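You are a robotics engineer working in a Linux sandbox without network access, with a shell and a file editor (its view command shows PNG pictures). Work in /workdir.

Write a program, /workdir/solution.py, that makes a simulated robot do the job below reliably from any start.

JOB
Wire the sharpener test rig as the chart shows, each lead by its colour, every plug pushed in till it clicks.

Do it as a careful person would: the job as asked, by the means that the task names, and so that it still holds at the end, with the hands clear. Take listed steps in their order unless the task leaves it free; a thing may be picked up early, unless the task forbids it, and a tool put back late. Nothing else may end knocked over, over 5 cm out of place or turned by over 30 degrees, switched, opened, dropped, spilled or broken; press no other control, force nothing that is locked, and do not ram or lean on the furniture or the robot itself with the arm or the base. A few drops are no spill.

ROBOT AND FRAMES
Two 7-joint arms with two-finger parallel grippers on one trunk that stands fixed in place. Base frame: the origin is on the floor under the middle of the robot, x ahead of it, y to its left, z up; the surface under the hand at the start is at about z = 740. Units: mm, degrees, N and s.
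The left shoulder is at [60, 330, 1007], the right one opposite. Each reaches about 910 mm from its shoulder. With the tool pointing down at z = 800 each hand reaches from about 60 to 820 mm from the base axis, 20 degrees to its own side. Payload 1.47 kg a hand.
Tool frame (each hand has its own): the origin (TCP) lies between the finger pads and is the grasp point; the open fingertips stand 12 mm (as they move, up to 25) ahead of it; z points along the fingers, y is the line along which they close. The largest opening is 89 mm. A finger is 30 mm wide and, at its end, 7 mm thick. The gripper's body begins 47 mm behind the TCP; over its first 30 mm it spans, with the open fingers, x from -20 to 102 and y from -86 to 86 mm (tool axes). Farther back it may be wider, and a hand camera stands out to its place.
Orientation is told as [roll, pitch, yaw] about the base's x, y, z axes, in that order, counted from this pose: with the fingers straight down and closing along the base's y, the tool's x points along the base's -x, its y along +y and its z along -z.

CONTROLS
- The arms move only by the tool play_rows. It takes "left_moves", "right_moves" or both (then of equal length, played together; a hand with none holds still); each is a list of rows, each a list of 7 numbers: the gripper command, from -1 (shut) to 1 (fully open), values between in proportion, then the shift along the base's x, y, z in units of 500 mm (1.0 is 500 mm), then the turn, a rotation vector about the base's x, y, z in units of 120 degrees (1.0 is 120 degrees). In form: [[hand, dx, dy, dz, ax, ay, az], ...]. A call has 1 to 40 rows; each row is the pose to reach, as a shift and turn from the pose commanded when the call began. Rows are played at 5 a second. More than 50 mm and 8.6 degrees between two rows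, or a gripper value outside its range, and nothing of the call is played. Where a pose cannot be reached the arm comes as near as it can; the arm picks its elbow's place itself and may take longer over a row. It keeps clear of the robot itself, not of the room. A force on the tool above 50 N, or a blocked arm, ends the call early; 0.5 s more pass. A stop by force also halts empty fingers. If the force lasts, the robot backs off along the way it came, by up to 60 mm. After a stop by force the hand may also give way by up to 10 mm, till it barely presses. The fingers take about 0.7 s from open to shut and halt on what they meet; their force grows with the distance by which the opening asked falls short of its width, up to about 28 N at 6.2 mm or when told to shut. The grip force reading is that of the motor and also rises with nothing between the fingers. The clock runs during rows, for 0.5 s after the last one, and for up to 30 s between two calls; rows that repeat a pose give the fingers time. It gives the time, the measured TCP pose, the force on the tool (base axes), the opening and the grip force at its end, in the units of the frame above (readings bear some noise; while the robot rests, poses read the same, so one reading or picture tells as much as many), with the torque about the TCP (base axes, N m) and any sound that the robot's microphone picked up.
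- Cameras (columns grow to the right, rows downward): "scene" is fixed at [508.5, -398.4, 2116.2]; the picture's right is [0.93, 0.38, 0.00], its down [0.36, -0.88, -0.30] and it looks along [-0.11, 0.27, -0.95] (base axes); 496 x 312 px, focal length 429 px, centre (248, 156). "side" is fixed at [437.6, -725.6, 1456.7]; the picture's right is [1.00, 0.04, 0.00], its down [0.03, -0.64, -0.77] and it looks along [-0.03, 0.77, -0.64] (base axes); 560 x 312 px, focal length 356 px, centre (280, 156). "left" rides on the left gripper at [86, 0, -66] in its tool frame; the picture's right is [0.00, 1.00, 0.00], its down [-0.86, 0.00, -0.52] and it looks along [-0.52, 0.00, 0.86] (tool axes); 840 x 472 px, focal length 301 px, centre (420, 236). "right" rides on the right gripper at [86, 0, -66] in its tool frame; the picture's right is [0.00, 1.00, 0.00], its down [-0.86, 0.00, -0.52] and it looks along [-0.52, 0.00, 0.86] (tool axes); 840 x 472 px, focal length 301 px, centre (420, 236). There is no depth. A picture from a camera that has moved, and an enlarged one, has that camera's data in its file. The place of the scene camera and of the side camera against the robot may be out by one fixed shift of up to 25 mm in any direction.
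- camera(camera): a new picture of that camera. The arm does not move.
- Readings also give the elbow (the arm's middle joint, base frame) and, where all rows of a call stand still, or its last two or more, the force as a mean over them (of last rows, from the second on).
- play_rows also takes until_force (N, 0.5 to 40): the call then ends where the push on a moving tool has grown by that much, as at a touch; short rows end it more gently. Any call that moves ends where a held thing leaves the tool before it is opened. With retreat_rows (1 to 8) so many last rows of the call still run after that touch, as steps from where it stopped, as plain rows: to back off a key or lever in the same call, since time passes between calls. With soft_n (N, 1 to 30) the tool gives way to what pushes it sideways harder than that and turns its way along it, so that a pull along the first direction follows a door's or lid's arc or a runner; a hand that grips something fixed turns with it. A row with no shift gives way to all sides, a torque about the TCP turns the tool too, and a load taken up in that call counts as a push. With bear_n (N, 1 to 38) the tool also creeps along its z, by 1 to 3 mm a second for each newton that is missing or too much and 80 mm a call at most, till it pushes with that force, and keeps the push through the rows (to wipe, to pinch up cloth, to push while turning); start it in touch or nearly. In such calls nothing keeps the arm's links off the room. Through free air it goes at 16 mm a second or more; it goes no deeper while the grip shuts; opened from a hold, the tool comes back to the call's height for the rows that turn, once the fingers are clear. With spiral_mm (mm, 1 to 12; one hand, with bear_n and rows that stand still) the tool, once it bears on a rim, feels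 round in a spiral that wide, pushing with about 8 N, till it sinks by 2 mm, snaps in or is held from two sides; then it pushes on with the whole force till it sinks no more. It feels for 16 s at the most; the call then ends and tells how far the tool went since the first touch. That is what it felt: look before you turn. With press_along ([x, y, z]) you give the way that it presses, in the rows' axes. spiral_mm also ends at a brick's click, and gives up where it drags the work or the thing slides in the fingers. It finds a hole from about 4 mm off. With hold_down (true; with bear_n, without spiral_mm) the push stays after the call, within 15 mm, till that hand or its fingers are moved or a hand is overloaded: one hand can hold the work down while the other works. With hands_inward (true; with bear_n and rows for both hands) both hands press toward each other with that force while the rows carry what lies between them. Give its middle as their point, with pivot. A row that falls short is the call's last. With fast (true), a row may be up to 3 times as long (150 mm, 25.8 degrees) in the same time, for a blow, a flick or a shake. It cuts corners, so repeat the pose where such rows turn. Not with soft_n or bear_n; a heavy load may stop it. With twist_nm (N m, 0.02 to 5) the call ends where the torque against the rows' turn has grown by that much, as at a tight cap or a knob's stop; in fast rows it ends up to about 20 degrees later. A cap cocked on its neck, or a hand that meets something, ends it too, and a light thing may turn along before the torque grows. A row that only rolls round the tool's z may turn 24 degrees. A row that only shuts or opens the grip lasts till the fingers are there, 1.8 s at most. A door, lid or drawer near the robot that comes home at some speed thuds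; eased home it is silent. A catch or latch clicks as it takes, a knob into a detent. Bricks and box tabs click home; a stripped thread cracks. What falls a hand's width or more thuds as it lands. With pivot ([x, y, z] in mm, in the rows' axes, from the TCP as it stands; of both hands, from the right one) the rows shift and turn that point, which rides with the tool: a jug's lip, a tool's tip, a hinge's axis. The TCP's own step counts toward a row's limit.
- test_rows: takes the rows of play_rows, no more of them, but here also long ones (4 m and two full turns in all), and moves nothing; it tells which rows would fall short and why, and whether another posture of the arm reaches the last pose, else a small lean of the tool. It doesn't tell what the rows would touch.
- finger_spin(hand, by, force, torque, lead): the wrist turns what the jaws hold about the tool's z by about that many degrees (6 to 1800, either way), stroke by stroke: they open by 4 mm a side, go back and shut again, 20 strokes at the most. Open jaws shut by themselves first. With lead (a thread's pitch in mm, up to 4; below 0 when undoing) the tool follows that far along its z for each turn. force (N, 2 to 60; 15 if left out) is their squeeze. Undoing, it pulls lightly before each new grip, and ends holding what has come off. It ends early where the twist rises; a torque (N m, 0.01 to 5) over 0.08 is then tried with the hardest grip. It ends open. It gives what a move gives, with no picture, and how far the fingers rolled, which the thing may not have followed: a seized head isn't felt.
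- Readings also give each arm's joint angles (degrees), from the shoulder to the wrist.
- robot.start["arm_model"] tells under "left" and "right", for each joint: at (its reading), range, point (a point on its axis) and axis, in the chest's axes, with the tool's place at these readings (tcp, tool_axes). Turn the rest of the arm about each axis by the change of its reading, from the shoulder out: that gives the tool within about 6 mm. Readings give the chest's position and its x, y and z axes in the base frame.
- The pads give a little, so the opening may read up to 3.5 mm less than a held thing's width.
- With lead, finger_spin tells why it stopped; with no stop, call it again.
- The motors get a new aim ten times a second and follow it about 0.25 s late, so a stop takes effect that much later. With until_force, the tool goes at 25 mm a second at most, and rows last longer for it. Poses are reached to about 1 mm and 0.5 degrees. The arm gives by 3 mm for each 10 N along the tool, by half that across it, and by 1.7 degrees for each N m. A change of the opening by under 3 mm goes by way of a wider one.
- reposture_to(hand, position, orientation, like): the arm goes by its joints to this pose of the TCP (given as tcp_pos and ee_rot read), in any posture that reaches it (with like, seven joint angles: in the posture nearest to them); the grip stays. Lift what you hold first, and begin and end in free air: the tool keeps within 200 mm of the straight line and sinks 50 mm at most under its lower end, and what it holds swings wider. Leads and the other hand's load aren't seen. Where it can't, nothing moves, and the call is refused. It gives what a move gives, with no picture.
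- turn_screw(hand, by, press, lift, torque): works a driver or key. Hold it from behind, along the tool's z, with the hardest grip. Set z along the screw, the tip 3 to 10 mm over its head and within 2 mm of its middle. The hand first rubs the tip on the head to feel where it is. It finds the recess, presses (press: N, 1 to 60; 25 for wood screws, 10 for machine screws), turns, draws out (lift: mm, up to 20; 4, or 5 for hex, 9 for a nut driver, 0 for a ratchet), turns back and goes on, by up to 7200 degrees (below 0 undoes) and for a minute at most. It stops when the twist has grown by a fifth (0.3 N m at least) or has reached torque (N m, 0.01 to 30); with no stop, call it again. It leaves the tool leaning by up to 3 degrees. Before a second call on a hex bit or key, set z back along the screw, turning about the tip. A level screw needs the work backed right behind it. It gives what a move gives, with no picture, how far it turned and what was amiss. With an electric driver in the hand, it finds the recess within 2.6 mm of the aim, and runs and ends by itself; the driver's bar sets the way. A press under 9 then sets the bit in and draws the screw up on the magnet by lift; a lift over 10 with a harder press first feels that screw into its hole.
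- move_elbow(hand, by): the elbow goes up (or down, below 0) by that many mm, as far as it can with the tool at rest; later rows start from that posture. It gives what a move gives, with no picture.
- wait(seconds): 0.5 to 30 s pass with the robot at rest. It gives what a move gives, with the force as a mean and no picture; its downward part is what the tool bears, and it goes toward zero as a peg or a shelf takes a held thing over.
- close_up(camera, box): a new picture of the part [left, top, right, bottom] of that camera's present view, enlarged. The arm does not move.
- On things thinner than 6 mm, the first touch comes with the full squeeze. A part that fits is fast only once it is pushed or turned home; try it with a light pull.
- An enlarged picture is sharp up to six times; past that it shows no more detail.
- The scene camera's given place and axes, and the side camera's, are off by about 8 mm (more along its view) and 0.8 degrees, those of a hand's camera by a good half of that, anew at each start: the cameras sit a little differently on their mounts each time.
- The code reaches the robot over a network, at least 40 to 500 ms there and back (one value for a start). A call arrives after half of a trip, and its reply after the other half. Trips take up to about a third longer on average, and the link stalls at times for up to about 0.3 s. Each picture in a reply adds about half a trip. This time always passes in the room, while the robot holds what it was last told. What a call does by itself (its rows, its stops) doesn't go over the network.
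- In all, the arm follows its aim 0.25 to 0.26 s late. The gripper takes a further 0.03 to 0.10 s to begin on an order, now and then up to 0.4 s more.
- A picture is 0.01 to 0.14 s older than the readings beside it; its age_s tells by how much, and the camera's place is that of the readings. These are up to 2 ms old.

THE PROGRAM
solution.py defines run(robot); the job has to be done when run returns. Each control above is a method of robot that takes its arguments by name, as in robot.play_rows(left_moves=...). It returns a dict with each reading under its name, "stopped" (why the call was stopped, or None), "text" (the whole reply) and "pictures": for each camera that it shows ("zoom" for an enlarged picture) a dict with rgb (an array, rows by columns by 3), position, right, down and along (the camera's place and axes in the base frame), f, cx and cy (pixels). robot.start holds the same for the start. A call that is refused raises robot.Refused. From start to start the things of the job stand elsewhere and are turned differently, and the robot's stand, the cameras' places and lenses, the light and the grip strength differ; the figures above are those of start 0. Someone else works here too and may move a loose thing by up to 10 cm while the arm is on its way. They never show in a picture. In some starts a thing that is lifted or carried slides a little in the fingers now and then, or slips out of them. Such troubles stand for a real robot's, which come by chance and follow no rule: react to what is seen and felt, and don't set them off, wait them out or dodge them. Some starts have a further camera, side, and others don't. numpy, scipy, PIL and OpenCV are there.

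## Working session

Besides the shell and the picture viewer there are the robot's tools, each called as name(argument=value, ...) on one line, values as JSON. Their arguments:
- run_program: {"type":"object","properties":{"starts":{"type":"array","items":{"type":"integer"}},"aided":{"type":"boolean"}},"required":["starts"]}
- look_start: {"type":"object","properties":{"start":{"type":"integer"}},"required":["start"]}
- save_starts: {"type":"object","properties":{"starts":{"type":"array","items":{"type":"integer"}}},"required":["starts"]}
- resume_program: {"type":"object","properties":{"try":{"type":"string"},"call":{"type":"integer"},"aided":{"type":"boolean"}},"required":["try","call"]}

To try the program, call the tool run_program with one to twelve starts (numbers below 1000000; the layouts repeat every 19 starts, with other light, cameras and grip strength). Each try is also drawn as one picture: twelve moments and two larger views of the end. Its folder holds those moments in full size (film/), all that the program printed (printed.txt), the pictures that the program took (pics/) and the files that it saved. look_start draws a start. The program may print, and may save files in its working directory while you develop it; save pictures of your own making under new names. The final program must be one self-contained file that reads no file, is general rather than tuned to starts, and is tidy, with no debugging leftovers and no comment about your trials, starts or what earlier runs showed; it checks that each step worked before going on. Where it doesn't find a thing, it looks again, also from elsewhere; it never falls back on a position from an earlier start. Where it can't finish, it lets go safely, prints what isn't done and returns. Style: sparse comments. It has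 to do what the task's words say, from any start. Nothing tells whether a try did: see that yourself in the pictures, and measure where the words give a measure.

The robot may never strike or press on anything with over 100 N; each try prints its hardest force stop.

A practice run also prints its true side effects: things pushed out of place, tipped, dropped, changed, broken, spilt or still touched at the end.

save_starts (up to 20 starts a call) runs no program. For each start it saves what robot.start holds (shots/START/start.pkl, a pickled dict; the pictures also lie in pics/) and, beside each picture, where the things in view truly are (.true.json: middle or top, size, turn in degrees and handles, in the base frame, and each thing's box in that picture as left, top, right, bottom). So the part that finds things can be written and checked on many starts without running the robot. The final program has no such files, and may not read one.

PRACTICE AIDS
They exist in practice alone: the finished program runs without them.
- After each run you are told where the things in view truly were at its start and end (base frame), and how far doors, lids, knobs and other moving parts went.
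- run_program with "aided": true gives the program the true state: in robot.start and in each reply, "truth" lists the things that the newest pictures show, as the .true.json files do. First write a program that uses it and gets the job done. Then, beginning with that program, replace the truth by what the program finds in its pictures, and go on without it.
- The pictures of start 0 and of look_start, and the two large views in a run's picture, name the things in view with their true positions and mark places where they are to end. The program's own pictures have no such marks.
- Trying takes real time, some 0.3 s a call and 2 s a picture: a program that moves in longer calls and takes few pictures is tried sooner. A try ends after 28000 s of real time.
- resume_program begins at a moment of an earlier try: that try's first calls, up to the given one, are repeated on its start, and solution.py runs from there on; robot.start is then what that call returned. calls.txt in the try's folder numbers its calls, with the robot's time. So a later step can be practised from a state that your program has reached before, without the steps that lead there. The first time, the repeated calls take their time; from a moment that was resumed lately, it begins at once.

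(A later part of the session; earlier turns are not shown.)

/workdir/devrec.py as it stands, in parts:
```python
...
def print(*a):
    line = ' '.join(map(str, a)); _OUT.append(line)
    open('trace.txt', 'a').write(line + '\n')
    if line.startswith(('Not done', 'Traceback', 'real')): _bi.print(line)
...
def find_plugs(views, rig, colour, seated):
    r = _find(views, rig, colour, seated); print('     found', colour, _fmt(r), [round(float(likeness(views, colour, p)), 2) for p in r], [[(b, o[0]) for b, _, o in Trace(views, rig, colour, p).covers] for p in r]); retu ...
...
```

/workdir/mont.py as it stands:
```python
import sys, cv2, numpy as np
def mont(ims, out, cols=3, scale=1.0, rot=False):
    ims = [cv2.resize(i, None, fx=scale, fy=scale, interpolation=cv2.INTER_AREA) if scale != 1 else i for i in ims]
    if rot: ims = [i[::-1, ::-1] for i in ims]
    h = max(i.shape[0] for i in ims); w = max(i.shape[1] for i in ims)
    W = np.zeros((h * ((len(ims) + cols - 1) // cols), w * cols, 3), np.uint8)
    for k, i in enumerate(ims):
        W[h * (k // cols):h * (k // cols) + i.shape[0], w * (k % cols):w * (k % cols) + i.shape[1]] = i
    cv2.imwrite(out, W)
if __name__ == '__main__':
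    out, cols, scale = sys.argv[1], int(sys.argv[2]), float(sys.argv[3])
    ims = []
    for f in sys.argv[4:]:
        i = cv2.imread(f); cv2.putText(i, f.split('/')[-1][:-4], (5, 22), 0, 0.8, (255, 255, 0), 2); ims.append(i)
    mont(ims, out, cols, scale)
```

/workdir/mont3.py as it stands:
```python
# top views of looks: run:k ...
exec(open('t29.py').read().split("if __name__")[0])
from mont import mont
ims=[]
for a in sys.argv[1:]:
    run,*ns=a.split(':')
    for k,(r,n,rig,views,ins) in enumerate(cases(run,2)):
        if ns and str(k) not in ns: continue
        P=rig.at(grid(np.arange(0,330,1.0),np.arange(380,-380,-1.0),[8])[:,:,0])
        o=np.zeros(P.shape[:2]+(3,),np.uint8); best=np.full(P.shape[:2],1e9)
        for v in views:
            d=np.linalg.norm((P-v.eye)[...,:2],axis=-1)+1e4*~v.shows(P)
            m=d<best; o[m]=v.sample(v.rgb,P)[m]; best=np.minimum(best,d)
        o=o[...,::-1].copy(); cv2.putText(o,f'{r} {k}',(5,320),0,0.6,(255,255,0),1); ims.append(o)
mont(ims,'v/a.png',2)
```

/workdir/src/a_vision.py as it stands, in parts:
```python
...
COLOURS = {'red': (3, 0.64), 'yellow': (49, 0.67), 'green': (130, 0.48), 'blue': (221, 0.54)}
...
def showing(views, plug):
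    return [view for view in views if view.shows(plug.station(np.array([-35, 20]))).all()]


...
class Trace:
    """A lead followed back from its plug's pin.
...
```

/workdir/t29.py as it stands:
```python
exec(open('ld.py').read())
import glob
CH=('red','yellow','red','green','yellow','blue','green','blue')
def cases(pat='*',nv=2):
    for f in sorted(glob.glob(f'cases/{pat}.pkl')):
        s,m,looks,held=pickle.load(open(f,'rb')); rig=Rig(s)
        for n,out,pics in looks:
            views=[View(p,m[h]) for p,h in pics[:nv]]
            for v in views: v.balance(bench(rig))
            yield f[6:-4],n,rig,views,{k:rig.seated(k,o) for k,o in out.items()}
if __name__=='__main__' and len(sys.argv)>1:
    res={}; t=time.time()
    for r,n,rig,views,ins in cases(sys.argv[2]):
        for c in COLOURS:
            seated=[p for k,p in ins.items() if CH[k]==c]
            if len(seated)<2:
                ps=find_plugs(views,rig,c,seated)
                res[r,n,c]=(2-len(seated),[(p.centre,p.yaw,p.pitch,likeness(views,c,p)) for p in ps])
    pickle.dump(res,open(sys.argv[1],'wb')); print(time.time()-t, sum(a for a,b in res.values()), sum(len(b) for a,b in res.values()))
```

View /workdir/v/a.png

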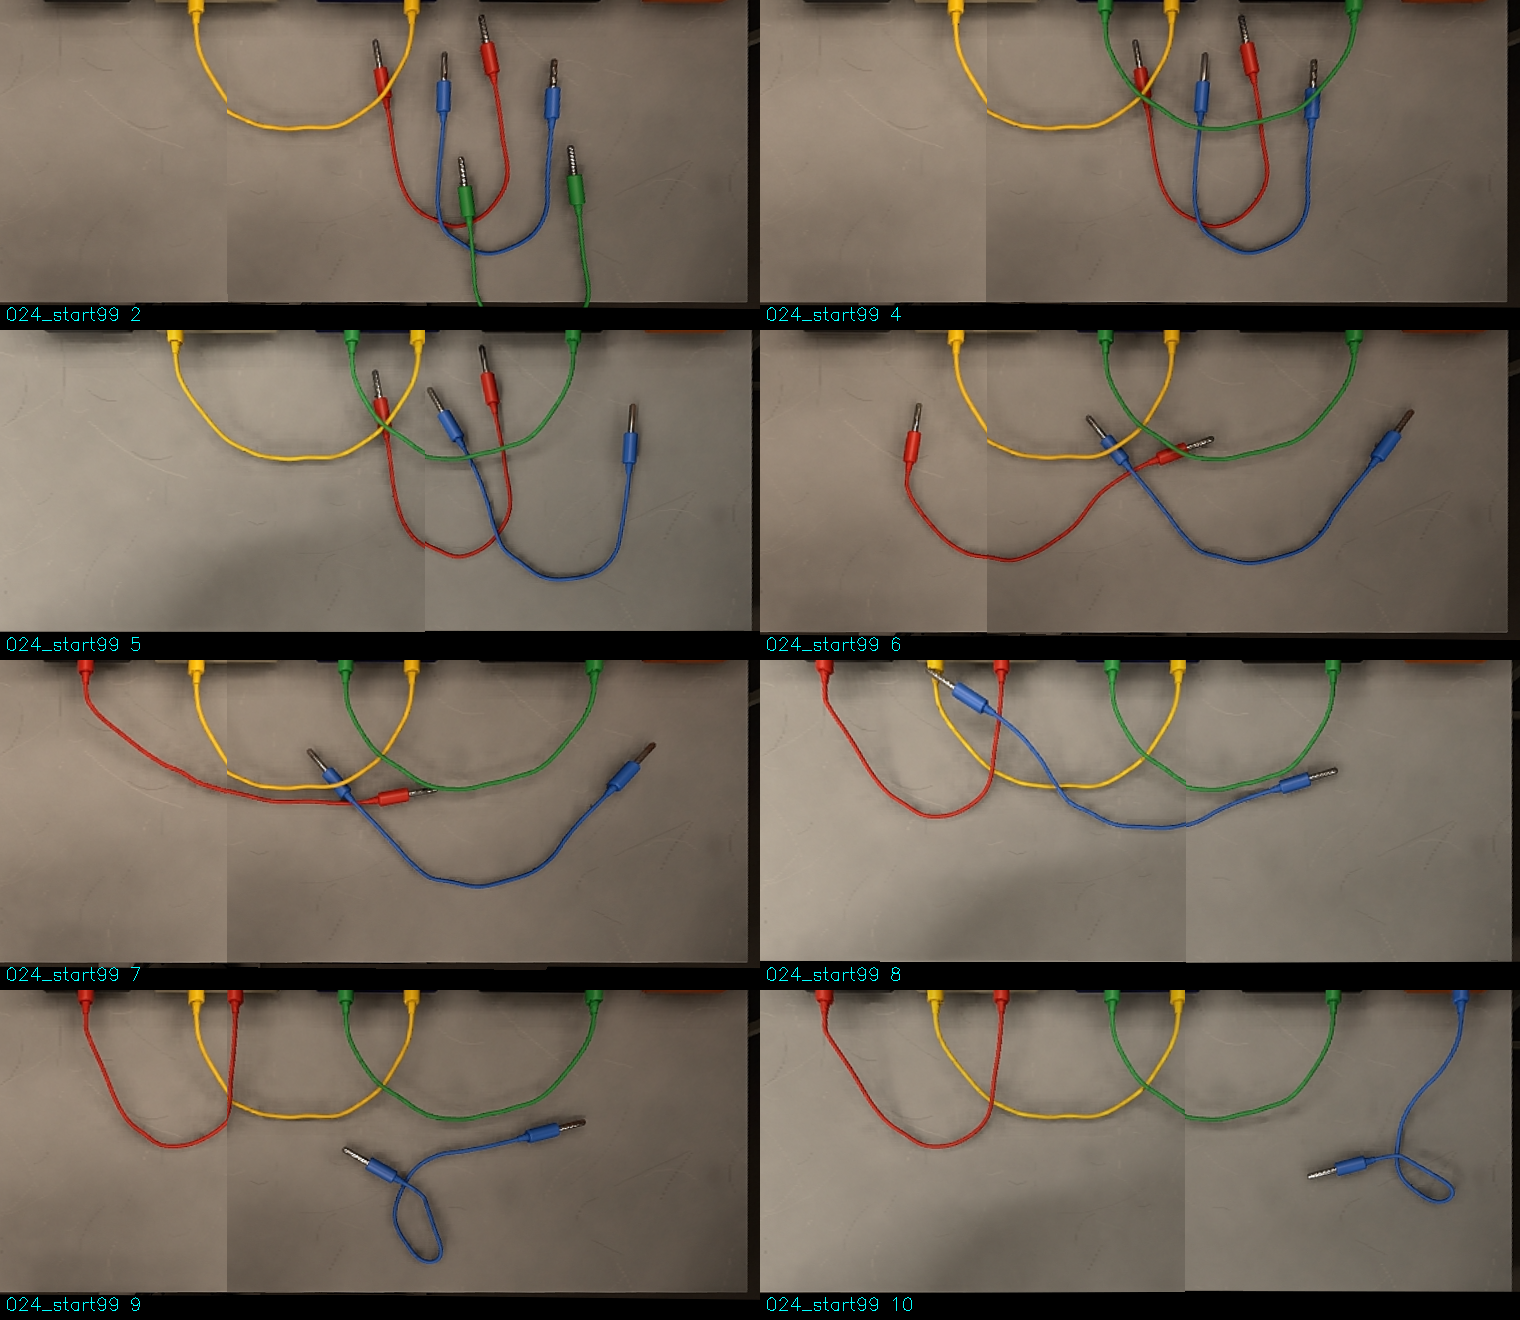

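```bash
cd /workdir; grep -h REFUSED runs/024_start99/trace.txt runs/024_start101/trace.txt | cut -c200-520; awk '/^--- 1[6-9][0-9]s/,0' runs/024_start114/trace.txt | grep -v "held_plug\|push_home\|heard" | cut -c1-210 | tail -75; python3 mont3.py 024_start114:2:3:4:6:7:8:9:10
```

```text
0, -14.0, 104.97979137706426]} it found no way there; nothing moved
 [0.0, -14.0, 104.97979137706426]} it found no way there; nothing moved
on': [0.0, 8.0, -0.06050105612774814]} it found no way there; nothing moved
333s #179 carry  -> True | at [456.6 129.1 806.7  13.7  -0. ] w 13.7 F [-0.1 -0.3  0.2]
338s #182 enter  -> [500.3 130.  806.3  14.   -0.1] | at [480.1 130.2 806.4  14.   -0.1] w 13.7 F [-3.  -0.2  0.9]
        #183 play_rows {'stopped': 'stopped in row 4 (right hand): the force on the tool changed by as much as was asked; the commanded pose now l'}
349s #194 plug_in  -> True | at [499.8 129.6 806.6  13.4   0.3] w 13.7 F [-3.9  3.4 -4. ]
     found red [<[471.3 -74.5 748.2] y-34 p0.9>] [0.97] [[(265, 'y')]]
     found green [<[ 353.7 -343.8  748.1] y-46 p-0.3>, <[ 370.9 -391.3  743.1] y-104 p-14.8>] [0.91, 0.93] [[(205, 'b')], [(175, 'b')]]
     found red [<[471.5 -74.4 747.6] y-34 p1.5>] [0.97] [[(265, 'y')]]
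     found green [<[ 353.7 -343.8  747.9] y-46 p-0.1>, <[ 370.9 -391.2  743.1] y-105 p-14.6>] [0.91, 0.93] [[(205, 'b')], [(175, 'b')]]
--- 379s #209 home [1, 2, 4, 5, 7] out {1: 0.2, 2: 0.0, 4: 1.1, 5: 1.0, 7: 0.5} 4 views
       Move(801 left s0 <[471.5 -74.4 747.6] y-34 p1.5> LAY b35 grip [442.9 -54.1 765.8   0.  -19.5] end [372.  235.1 765.8   0.   17.9])
       Move(817 right s0 <[471.5 -74.4 747.6] y-34 p1.5> LAY b45 grip [435.  -48.1 765.8   0.  -37.5] end [363.  235.1 765.8   0.   -0.1])
       Move(825 left s0 <[471.5 -74.4 747.6] y-34 p1.5> LAY b45 grip [435.  -48.1 765.8   0.  124.5] end [363.  235.1 765.8   0.  161.9])
       Move(825 left s0 <[471.5 -74.4 747.6] y-34 p1.5> LAY b45 grip [435.  -48.1 765.8   0.  -19.5] end [363.  235.1 765.8   0.   17.9])
387s #211 approach [Move(801 left s0 <[471.5 -74.4 747.6] y-34 p1.5> LAY b35 grip [442.9 -54.1 765.8   0.  -19.5] end [372.  235.1 765.8   0.   17.9])] -> True | at [442.5 -54.2 999.1   0.1 -19.3] w 19.5 F [ 0.
390s #214 aim  -> True | at [440.8 -54.1 847.4  -0.  -19.7] w 19.5 F [ 0.2  0.4 -0.2]
394s #217 take_hold  -> True | at [443.5 -54.  766.7   0.1 -19.7] w 6.5 F [0.4 0.1 0.1]
411s #218 carry  -> True | at [372.1 235.7 781.1   0.1  18. ] w 6.5 F [ 0.  -1.2  0.2]
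     found red [<[400.  249.6 747.3] y59 p-0.3>] [0.97] [[]]
     found green [<[ 353.8 -344.4  746.8] y-46 p0.0>, <[ 371.5 -383.9  746.8] y-110 p0.0>] [0.9, 0.89] [[(205, 'b')], [(165, 'b')]]
--- 431s #227 home [1, 2, 4, 5, 7] out {1: 0.2, 2: 0.2, 4: 0.9, 5: 1.0, 7: 0.3} 2 views
       Move(44 left s0 <[400.  249.6 747.3] y59 p-0.3> )
       Move(227 right s0 <[400.  249.6 747.3] y59 p-0.3> )
       Move(3684 right s3 <[ 353.8 -344.4  746.8] y-46 p0.0> )
       Move(3703 left s3 <[ 353.8 -344.4  746.8] y-46 p0.0> )
436s #229 approach [Move(44 left s0 <[400.  249.6 747.3] y59 p-0.3> )] -> True | at [394.3 240.1 999.6  13.9  58.8] w 19.6 F [ 0.  -0.2 -0.3]
439s #232 aim  -> True | at [395.  241.9 848.8  13.9  58.7] w 19.6 F [ 0.8 -0.3  0.4]
443s #235 take_hold  -> True | at [394.6 240.  768.7  14.   59.4] w 13.9 F [-0.8  0.2  0.4]
451s #236 carry  -> True | at [455.2 290.8 806.2  13.9  -0.2] w 13.9 F [-1.3  0.3 -0.2]
        #239 play_rows {'stopped': 'stopped in row 9 (left hand): the force on the tool changed by as much as was asked; the commanded pose now li'}
        #243 play_rows {'stopped': 'stopped in row 10 (left hand): the force on the tool changed by as much as was asked; the commanded pose now l'}
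        #244 play_rows {'stopped': 'stopped in row 5 (left hand): it sank and bears again, or is held from two sides; the commanded pose is now th'}
464s #244 enter  -> [496.7 289.8 805.7  15.   -0.1] | at [487.5 289.7 806.7  14.   -0.3] w 13.9 F [ 0.5  0.7 -0.5]
472s #253 plug_in  -> True | at [499.3 290.1 806.3  13.2  -0.5] w 13.9 F [-2.9 -2.5 -5.8]
     found green [<[ 353.8 -345.1  746.8] y-46 p0.0>, <[ 371.5 -384.7  746.8] y-110 p0.0>] [0.89, 0.88] [[(205, 'b')], [(165, 'b')]]
     found green [<[ 353.8 -344.1  748.1] y-46 p0.3>, <[ 371.  -391.   743.7] y-105 p-13.9>] [0.9, 0.93] [[(205, 'b')], [(175, 'b')]]
--- 500s #268 home [0, 1, 2, 4, 5, 7] out {0: 0.3, 1: -0.0, 2: -0.2, 4: 0.7, 5: 0.8, 7: 0.5} 4 views
       Move(999 right s6 <[ 371.  -391.   743.7] y-105 p-13.9> LAY b-33 grip [ 362.7 -421.9  765.8    0.    75. ] end [ 360.7 -307.9  765.8    0.   179.9])
       Move(1046 right s6 <[ 371.  -391.   743.7] y-105 p-13.9> LAY b-33 grip [ 362.7 -421.9  765.8    0.  -105. ] end [ 360.7 -307.9  765.8    0.    -0.1])
       Move(1293 left s6 <[ 371.  -391.   743.7] y-105 p-13.9> LAY b205 grip [ 345.2 -222.8  765.8    0.     3. ] end [313.2 -94.9 765.8   0.   -0.1] ESC[-115.6  139.5  171.6])
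       Move(1293 left s6 <[ 371.  -391.   743.7] y-105 p-13.9> LAY b205 grip [ 345.2 -222.8  765.8    0.   183. ] end [313.2 -94.9 765.8   0.  179.9] ESC[-115.6  139.5  171.6])
511s #270 approach [Move(999 right s6 <[ 371.  -391.   743.7] y-105 p-13.9> LAY b-33 grip [ 362.7 -421.9  765.8    0.    75. ] end [ 360.7 -307.9  765.8    0.   179.9])] -> True | at [ 362.9 -422.4 1000.5    0.
514s #273 aim  -> True | at [ 361.9 -420.8  844.3   -0.    74.9] w 19.8 F [ 0.5 -0.7 -0.2]
518s #276 take_hold  -> False | at [ 364.2 -424.1  766.7    0.    78.8] w 0.0 F [ 1.2 -0.1 -0.2]
     found green [<[ 354.1 -344.3  747.6] y-45 p0.5>, <[ 370.7 -390.2  745.1] y-107 p-9.0>] [0.91, 0.91] [[(205, 'b')], [(175, 'b')]]
     found green [<[ 354.1 -344.4  747.6] y-46 p0.3>, <[ 370.8 -390.3  744.9] y-107 p-9.5>] [0.91, 0.91] [[(205, 'b')], [(175, 'b')]]
--- 553s #291 home [0, 1, 2, 4, 5, 7] out {0: 0.4, 1: -0.1, 2: -0.1, 4: 1.0, 5: 0.9, 7: 0.3} 4 views
       Move(1377 left s6 <[ 370.8 -390.3  744.9] y-107 p-9.5> LAY b195 grip [ 354.5 -222.   765.8    0.    -7.5] end [313.2 -94.9 765.8   0.   -0.1] ESC[-142.3  187.6   53.4])
       Move(1377 left s6 <[ 370.8 -390.3  744.9] y-107 p-9.5> LAY b195 grip [ 354.5 -222.   765.8    0.   172.5] end [313.2 -94.9 765.8   0.  179.9] ESC[-142.3  187.6   53.4])
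       Move(1383 left s6 <[ 370.8 -390.3  744.9] y-107 p-9.5> LAY b205 grip [ 344.5 -222.8  765.8    0.     4.5] end [313.2 -94.9 765.8   0.   -0.1] ESC[-119.1  136.5  171.6])
       Move(1383 left s6 <[ 370.8 -390.3  744.9] y-107 p-9.5> LAY b205 grip [ 344.5 -222.8  765.8    0.   184.5] end [313.2 -94.9 765.8   0.  179.9] ESC[-119.1  136.5  171.6])
559s #293 approach [Move(1377 left s6 <[ 370.8 -390.3  744.9] y-107 p-9.5> LAY b195 grip [ 354.5 -222.   765.8    0.    -7.5] end [313.2 -94.9 765.8   0.   -0.1] ESC[-142.3  187.6   53.4])] -> True | at [ 354.5
562s #296 aim  -> True | at [ 356.  -221.8  846.3    0.1   -7.8] w 19.6 F [-0.4 -0.3 -0.3]
567s #299 take_hold  -> True | at [ 354.7 -222.8  766.5   -0.    -7.5] w 3.2 F [0.3 0.3 0.2]
590s #300 carry  -> True | at [312.3 -95.2 780.   -0.   -0.1] w 3.2 F [ 0.   0.4 -0.1]
     found green [] [] []
     found green [] [] []
     found green [<[ 260.5 -179.7  747.6] y-21 p0.3>] [0.97] [[]]
--- 630s #322 home [0, 1, 2, 4, 5, 7] out {0: 0.3, 1: 0.1, 2: 0.0, 4: 1.1, 5: 1.2, 7: 1.0} 6 views
       Move(530 left s3 <[ 260.5 -179.7  747.6] y-21 p0.3> )
       Move(594 left s6 <[ 260.5 -179.7  747.6] y-21 p0.3> )
       Move(2210 left s3 <[ 260.5 -179.7  747.6] y-21 p0.3> LAY b0 grip [ 260.5 -179.7  765.8    0.   -21.3] end [403.3 -61.9 765.8   0.   -0.1])
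       Move(2210 left s3 <[ 260.5 -179.7  747.6] y-21 p0.3> LAY b0 grip [ 260.5 -179.7  765.8    0.   158.7] end [403.3 -61.9 765.8   0.  179.9])
640s #325 approach [Move(530 left s3 <[ 260.5 -179.7  747.6] y-21 p0.3> )] -> True | at [ 250.3 -176.1  999.8   13.9  -21. ] w 20.4 F [0.2 0.9 0. ]
643s #328 aim  -> True | at [ 252.9 -176.1  851.2   13.9  -21.5] w 20.4 F [0.  0.2 0.2]
647s #331 take_hold  -> True | at [ 250.4 -175.4  768.5   14.3  -21.6] w 14.1 F [-0.2 -0.1  0.2]
663s #332 carry  -> True | at [456.4  29.2 806.5  13.9   0.3] w 14.1 F [-0.4  0.3 -0.5]
668s #335 enter  -> [498.   29.4 806.9  14.   -0.1] | at [479.1  29.6 806.9  14.1   0.2] w 14.1 F [-2.6  1.2 -0.2]
676s #344 plug_in  -> True | at [498.8  29.9 806.4  13.6  -0.4] w 14.1 F [-6.7 -0.6 -1.4]
     found green [] [] []
     found green [] [] []
     found green [] [] []
     found green [] [] []
--- 728s #372 home [0, 1, 2, 3, 4, 5, 7] out {0: 0.5, 1: 0.1, 2: 0.2, 3: 0.9, 4: 1.3, 5: 1.3, 7: 1.2} 8 views
Not done: no plug that is still loose can be seen and reached. Sockets without a plug clicked home, counted from the left: 7
real 1336 robot 728 {'approach': 10, 'snap': 7, 'take_hold!': 1}
```

View /workdir/v/a.png

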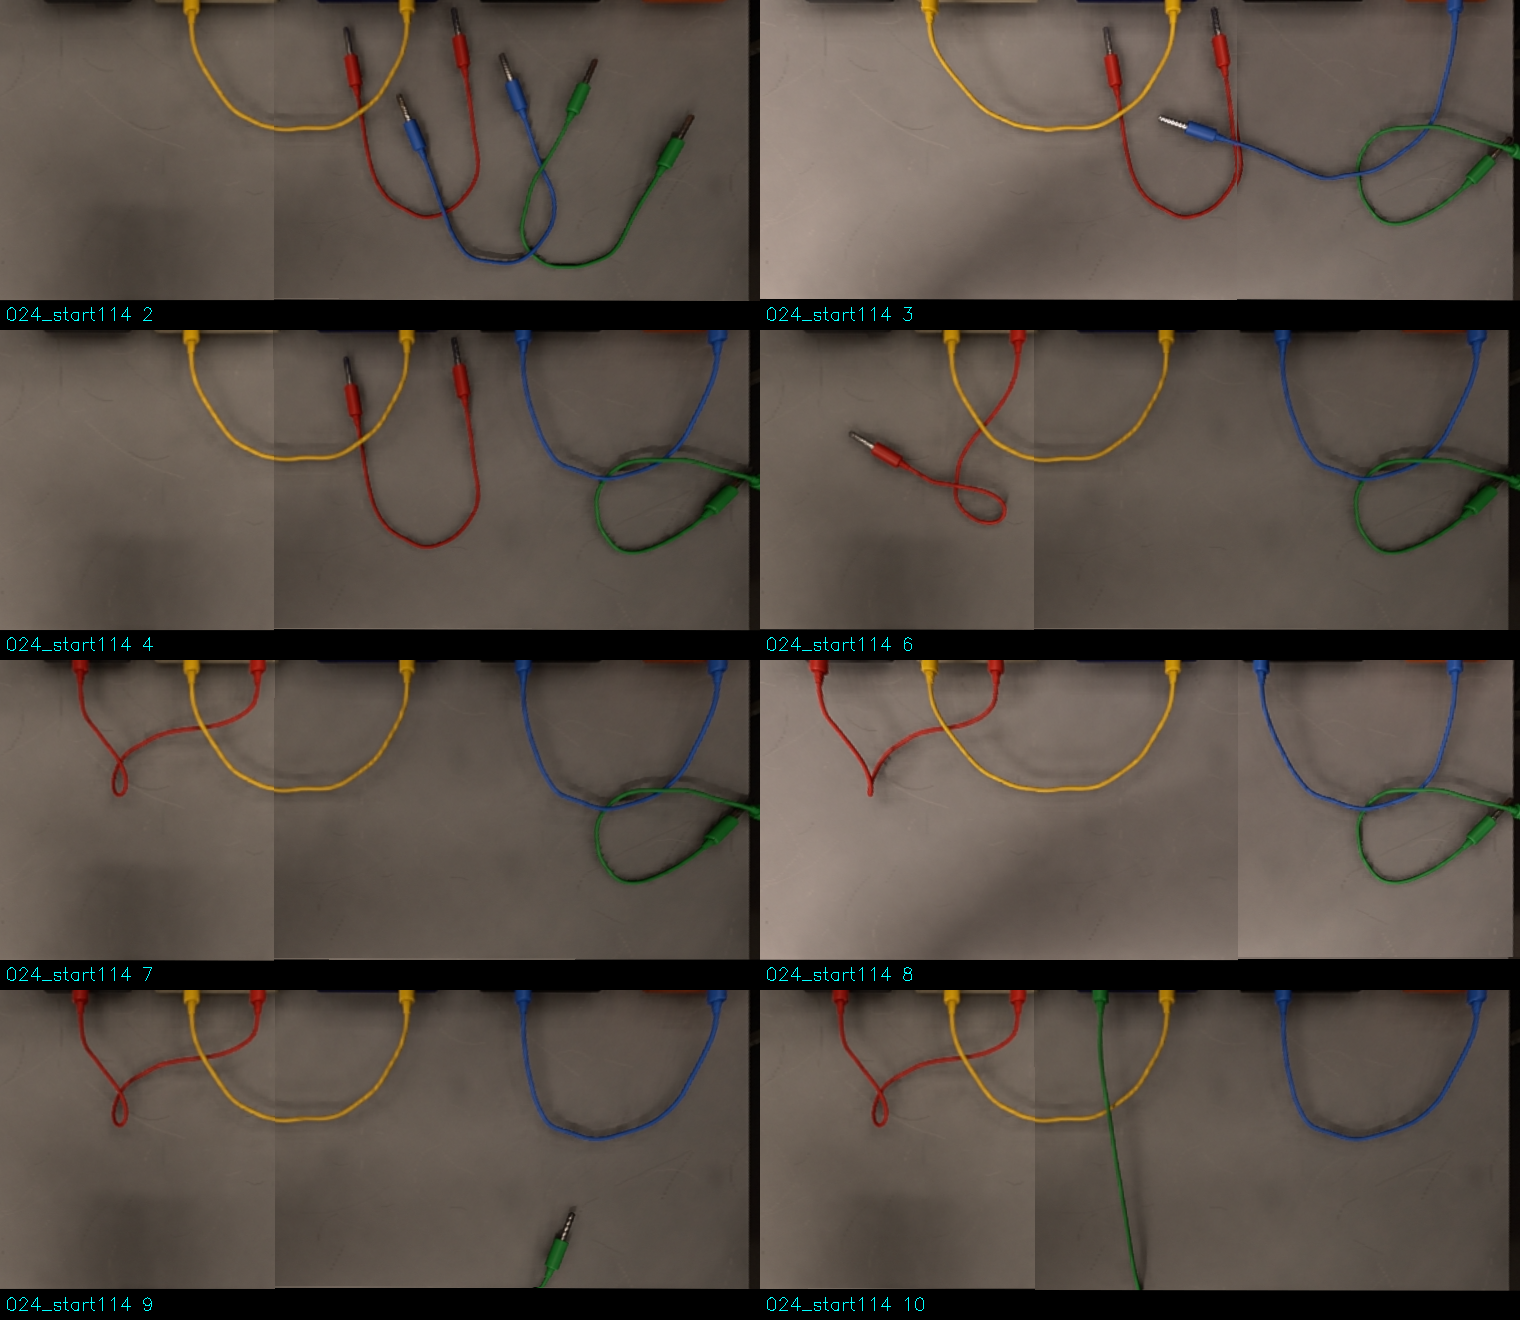

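```bash
cd /workdir; python3 mont3.py 024_start104:0:2:4:5:6:7:8:9:10:11
```

```text
(no output)
```

View /workdir/v/a.png

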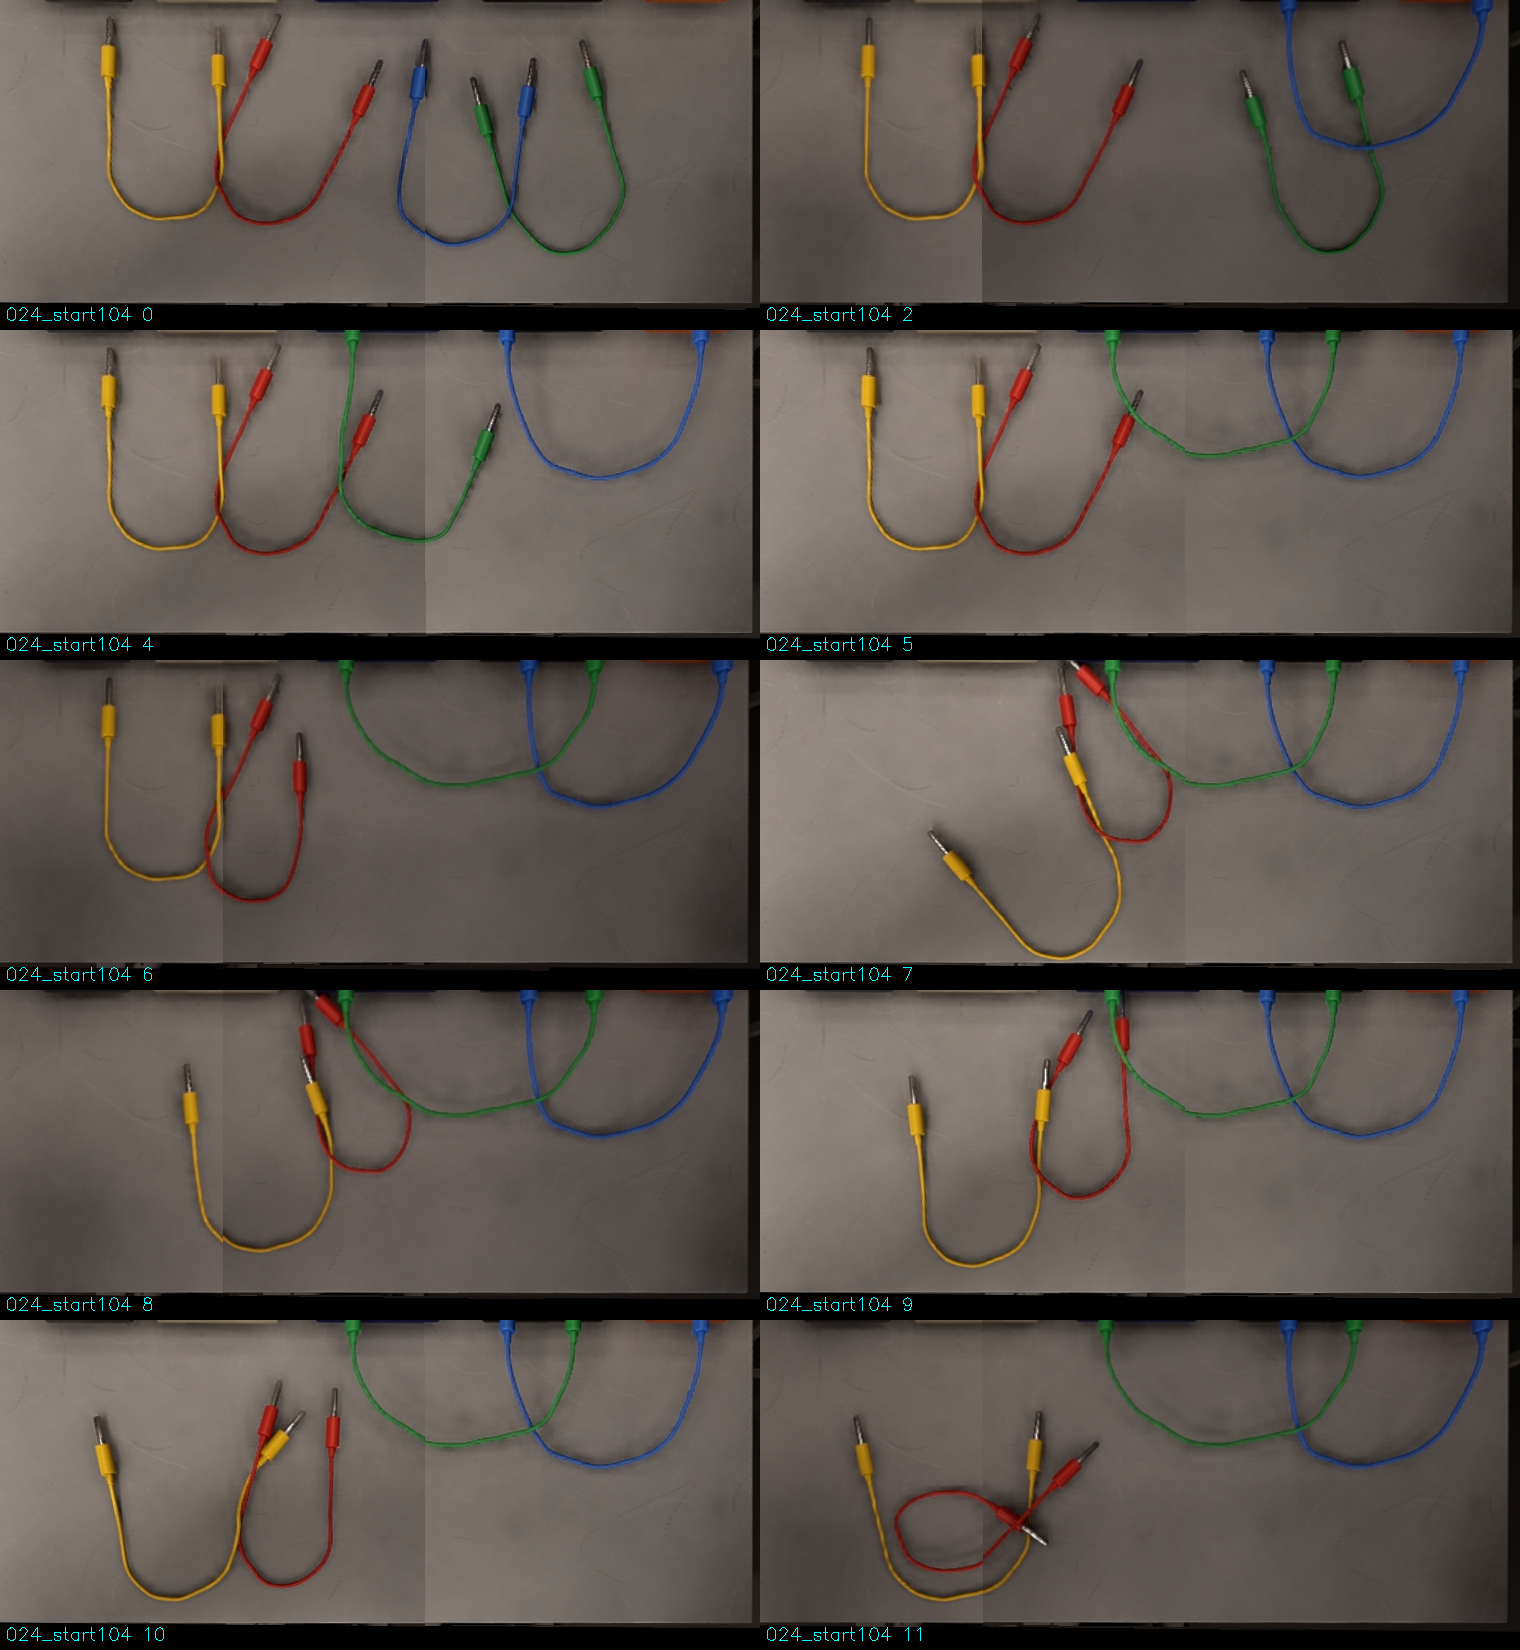

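```bash
cd /workdir; cat t32.py; cat > t37.py <<'E'
exec(open('t29.py').read().split("if __name__")[0])
import builtins; print=builtins.print
for a in sys.argv[1:]:
    run,*ns=a.split(':')
    for k,(r,n,rig,views,ins) in enumerate(cases(run,4)):
        if str(k) not in ns: continue
        line=f'{r} L{int(r.split("start")[1])%19} {k} {len(views)}v'
        for c in COLOURS:
            seated=[p for s,p in ins.items() if CH[s]==c]
            if len(seated)==2: continue
            for p in find_plugs(views,rig,c,seated):
                vs=sorted(showing(views,p),key=lambda v:np.linalg.norm((v.eye-p.centre)[:2]))
                res=[' '.join(f'{b}{o[0]}' for b,_,o in Trace([v],rig,c,p).covers) for v in vs]
                if any(res): line+=f'\n    {c[0]}({p.centre[0]:.0f},{p.centre[1]:.0f}): '+' | '.join(res)
        print(line)
        if str(k)==ns[-1]: break
E
python3 t37.py 018_start38:0:2 019_start57:0:2 024_start114:0:2 024_start95:0:2 019_start47:0 024_start104:0 024_start123:0 024_start99:0 024_start118:0 019_start61:0; rm -f trace.txt
```

```text
exec(open('t29.py').read().split("if __name__")[0])
BGR={'red':(255,0,0),'yellow':(255,255,0),'green':(0,255,0),'blue':(80,160,255)}
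def draw(rig,views,ins):
    pts=rig.at(grid(np.arange(330,-10,-0.8),np.arange(-380,400,0.95),[3])[:,:,0])
    v=min(views,key=lambda v:abs(rig.local(v.eye)[1]))
    im=np.clip(v.sample(v.rgb,pts)*(150/v.white),0,255).astype(np.uint8)
    px=lambda p:(int((rig.local(p)[1]+380)/0.95),int((330-rig.local(p)[0])/0.8))
    for c in COLOURS:
        seated=[p for k,p in ins.items() if CH[k]==c]
        if len(seated)<2:
            for p in find_plugs(views,rig,c,seated):
                t=Trace(views,rig,c,p); pos={b:q for b,q,y in t.marks}
                for b,q,y in t.marks: cv2.circle(im,px(q),1,(255,255,255),-1)
                for b,_,o in t.covers:
                    cv2.circle(im,px(pos[b]),9,BGR[o],1); cv2.putText(im,f'{c[0]}{b}',np.add(px(pos[b]),(10,-5 if b<170 else 15)),0,0.45,(0,0,0),1)
    return im
if len(sys.argv)>1:
    ims=[]
    for a in sys.argv[1:]:
        run,*ns=a.split(':'); t=time.time()
        for k,(r,n,rig,views,ins) in enumerate(cases(run)):
            if str(k) in ns: ims.append(draw(rig,views,ins))
        print(time.time()-t)
    save('a',*ims)
018_start38 L0 0 2v
    r(454,23): 205b | 195b
    r(473,-85): 185b | 185b
    g(425,-202): 175b | 175b
    g(370,-294): 215b | 205b
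    b(389,-38): 305g | 305g
    b(429,-140): 85g | 85g
018_start38 L0 2 2v
    r(454,23): 45y | 55y 205b
    r(473,-85):  | 175b
    g(425,-202): 175b | 175b
    g(371,-295): 215b
    b(389,-39):  | -35y 295g
    b(429,-140):  | 85g
019_start57 L0 0 2v
    r(454,24): 205b | 205b
    r(474,-84): 185b | 185b
    g(426,-201): 175b | 175b
    g(372,-293): 215b | 205b
    b(390,-37): 305g | 305g
    b(430,-139): 85g | 85g
019_start57 L0 2 4v
    r(454,24): 55y 205b | 45y 205b | 55y 205b | 35y 195b
    r(474,-84): 185b | 185b | 185b | 185b
    g(427,-201): 175b | 175b | 175b | 175b
    g(372,-294): 215b | 205b | 205b
    b(390,-38): 295g | 295g | 305g | -35y 295g
    b(430,-139): 85g | 85g | 85g | 85g
024_start114 L0 0 2v
    r(454,24): 205b | 195b
    r(473,-85): 185b | 185b
    g(425,-201): 175b | 175b
    g(371,-294): 215b | 205b
    b(390,-38): 295g | 305g
    b(429,-140): 85g | 85g
024_start114 L0 2 4v
    r(454,24): 55y 205b | 45y 205b | 55y 205b | 45y 195b
    r(473,-85): 185b | 185b | 185b | 185b
    g(425,-201): 175b | 175b | 175b | 175b
    g(371,-294): 215b | 205b | -35r 205b
    b(389,-38): 305g | 295g |  | -35y 295g
    b(429,-140):  | 85g | 85g | 85g
024_start95 L0 0 2v
    r(454,24): 205b | 205b
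    r(473,-84): 185b | 185b
    g(425,-201): 175b | 175b
    g(370,-293): 215b | 205b
    b(389,-38): 295g | 
    b(429,-139):  | 85g
024_start95 L0 2 4v
    r(453,24): 45y 205b | 45y 205b | 55y 205b | 45y 205b
    r(473,-84): 185b | 185b | 185b | 185b
    g(425,-201): 175b | 175b | 175b | 175b
    g(370,-294): 215b | 215b | 205b | 205b
    b(389,-38): 295g | 295g |  | -35y 295g
    b(429,-140):  | 85g | 85g | 85g
019_start47 L9 0 2v
    r(470,67): 105y | 115y
    r(424,-36): 285y | 285y
    y(463,218): 265r | 265r
    y(454,109): 125r | 125r
    g(405,-157): 105b | 105b
    g(442,-266): 285b | 285b
024_start104 L9 0 2v
    r(470,66): 115y | 115y
    r(424,-37): 285y | 285y
    y(463,217): 265r | 265r
    y(454,107): 125r | 125r
    g(405,-158): 95b | 105b
    g(441,-267): 285b | 285b
024_start123 L9 0 2v
    r(471,67): 115y | 115y
    r(425,-36): 285y | 275y
    y(463,219): 265r | 265r
    y(454,109): 125r | 125r
    g(405,-157): 95b | 105b
    g(442,-266): 285b | 285b
024_start99 L4 0 2v
    r(492,-56): 165b 195g | 165b 195g
    r(516,-163): 195g 225b | 185g 215b
    b(478,-117): 175g | 175g
    b(471,-226): 205g | 205g
024_start118 L4 0 2v
    r(491,-56): 165b 195g | 165b 195g
    r(516,-163): 195g 225b | 185g 215b
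    b(478,-117): 175g | 175g
    b(471,-226): 205g | 205g
019_start61 L4 0 2v
    r(492,-57): 165b 195g | 165b 195g
    r(516,-164): 195g 225b | 185g 215b
    b(478,-118): 175g | 175g
    b(471,-226): 205g | 205g
```

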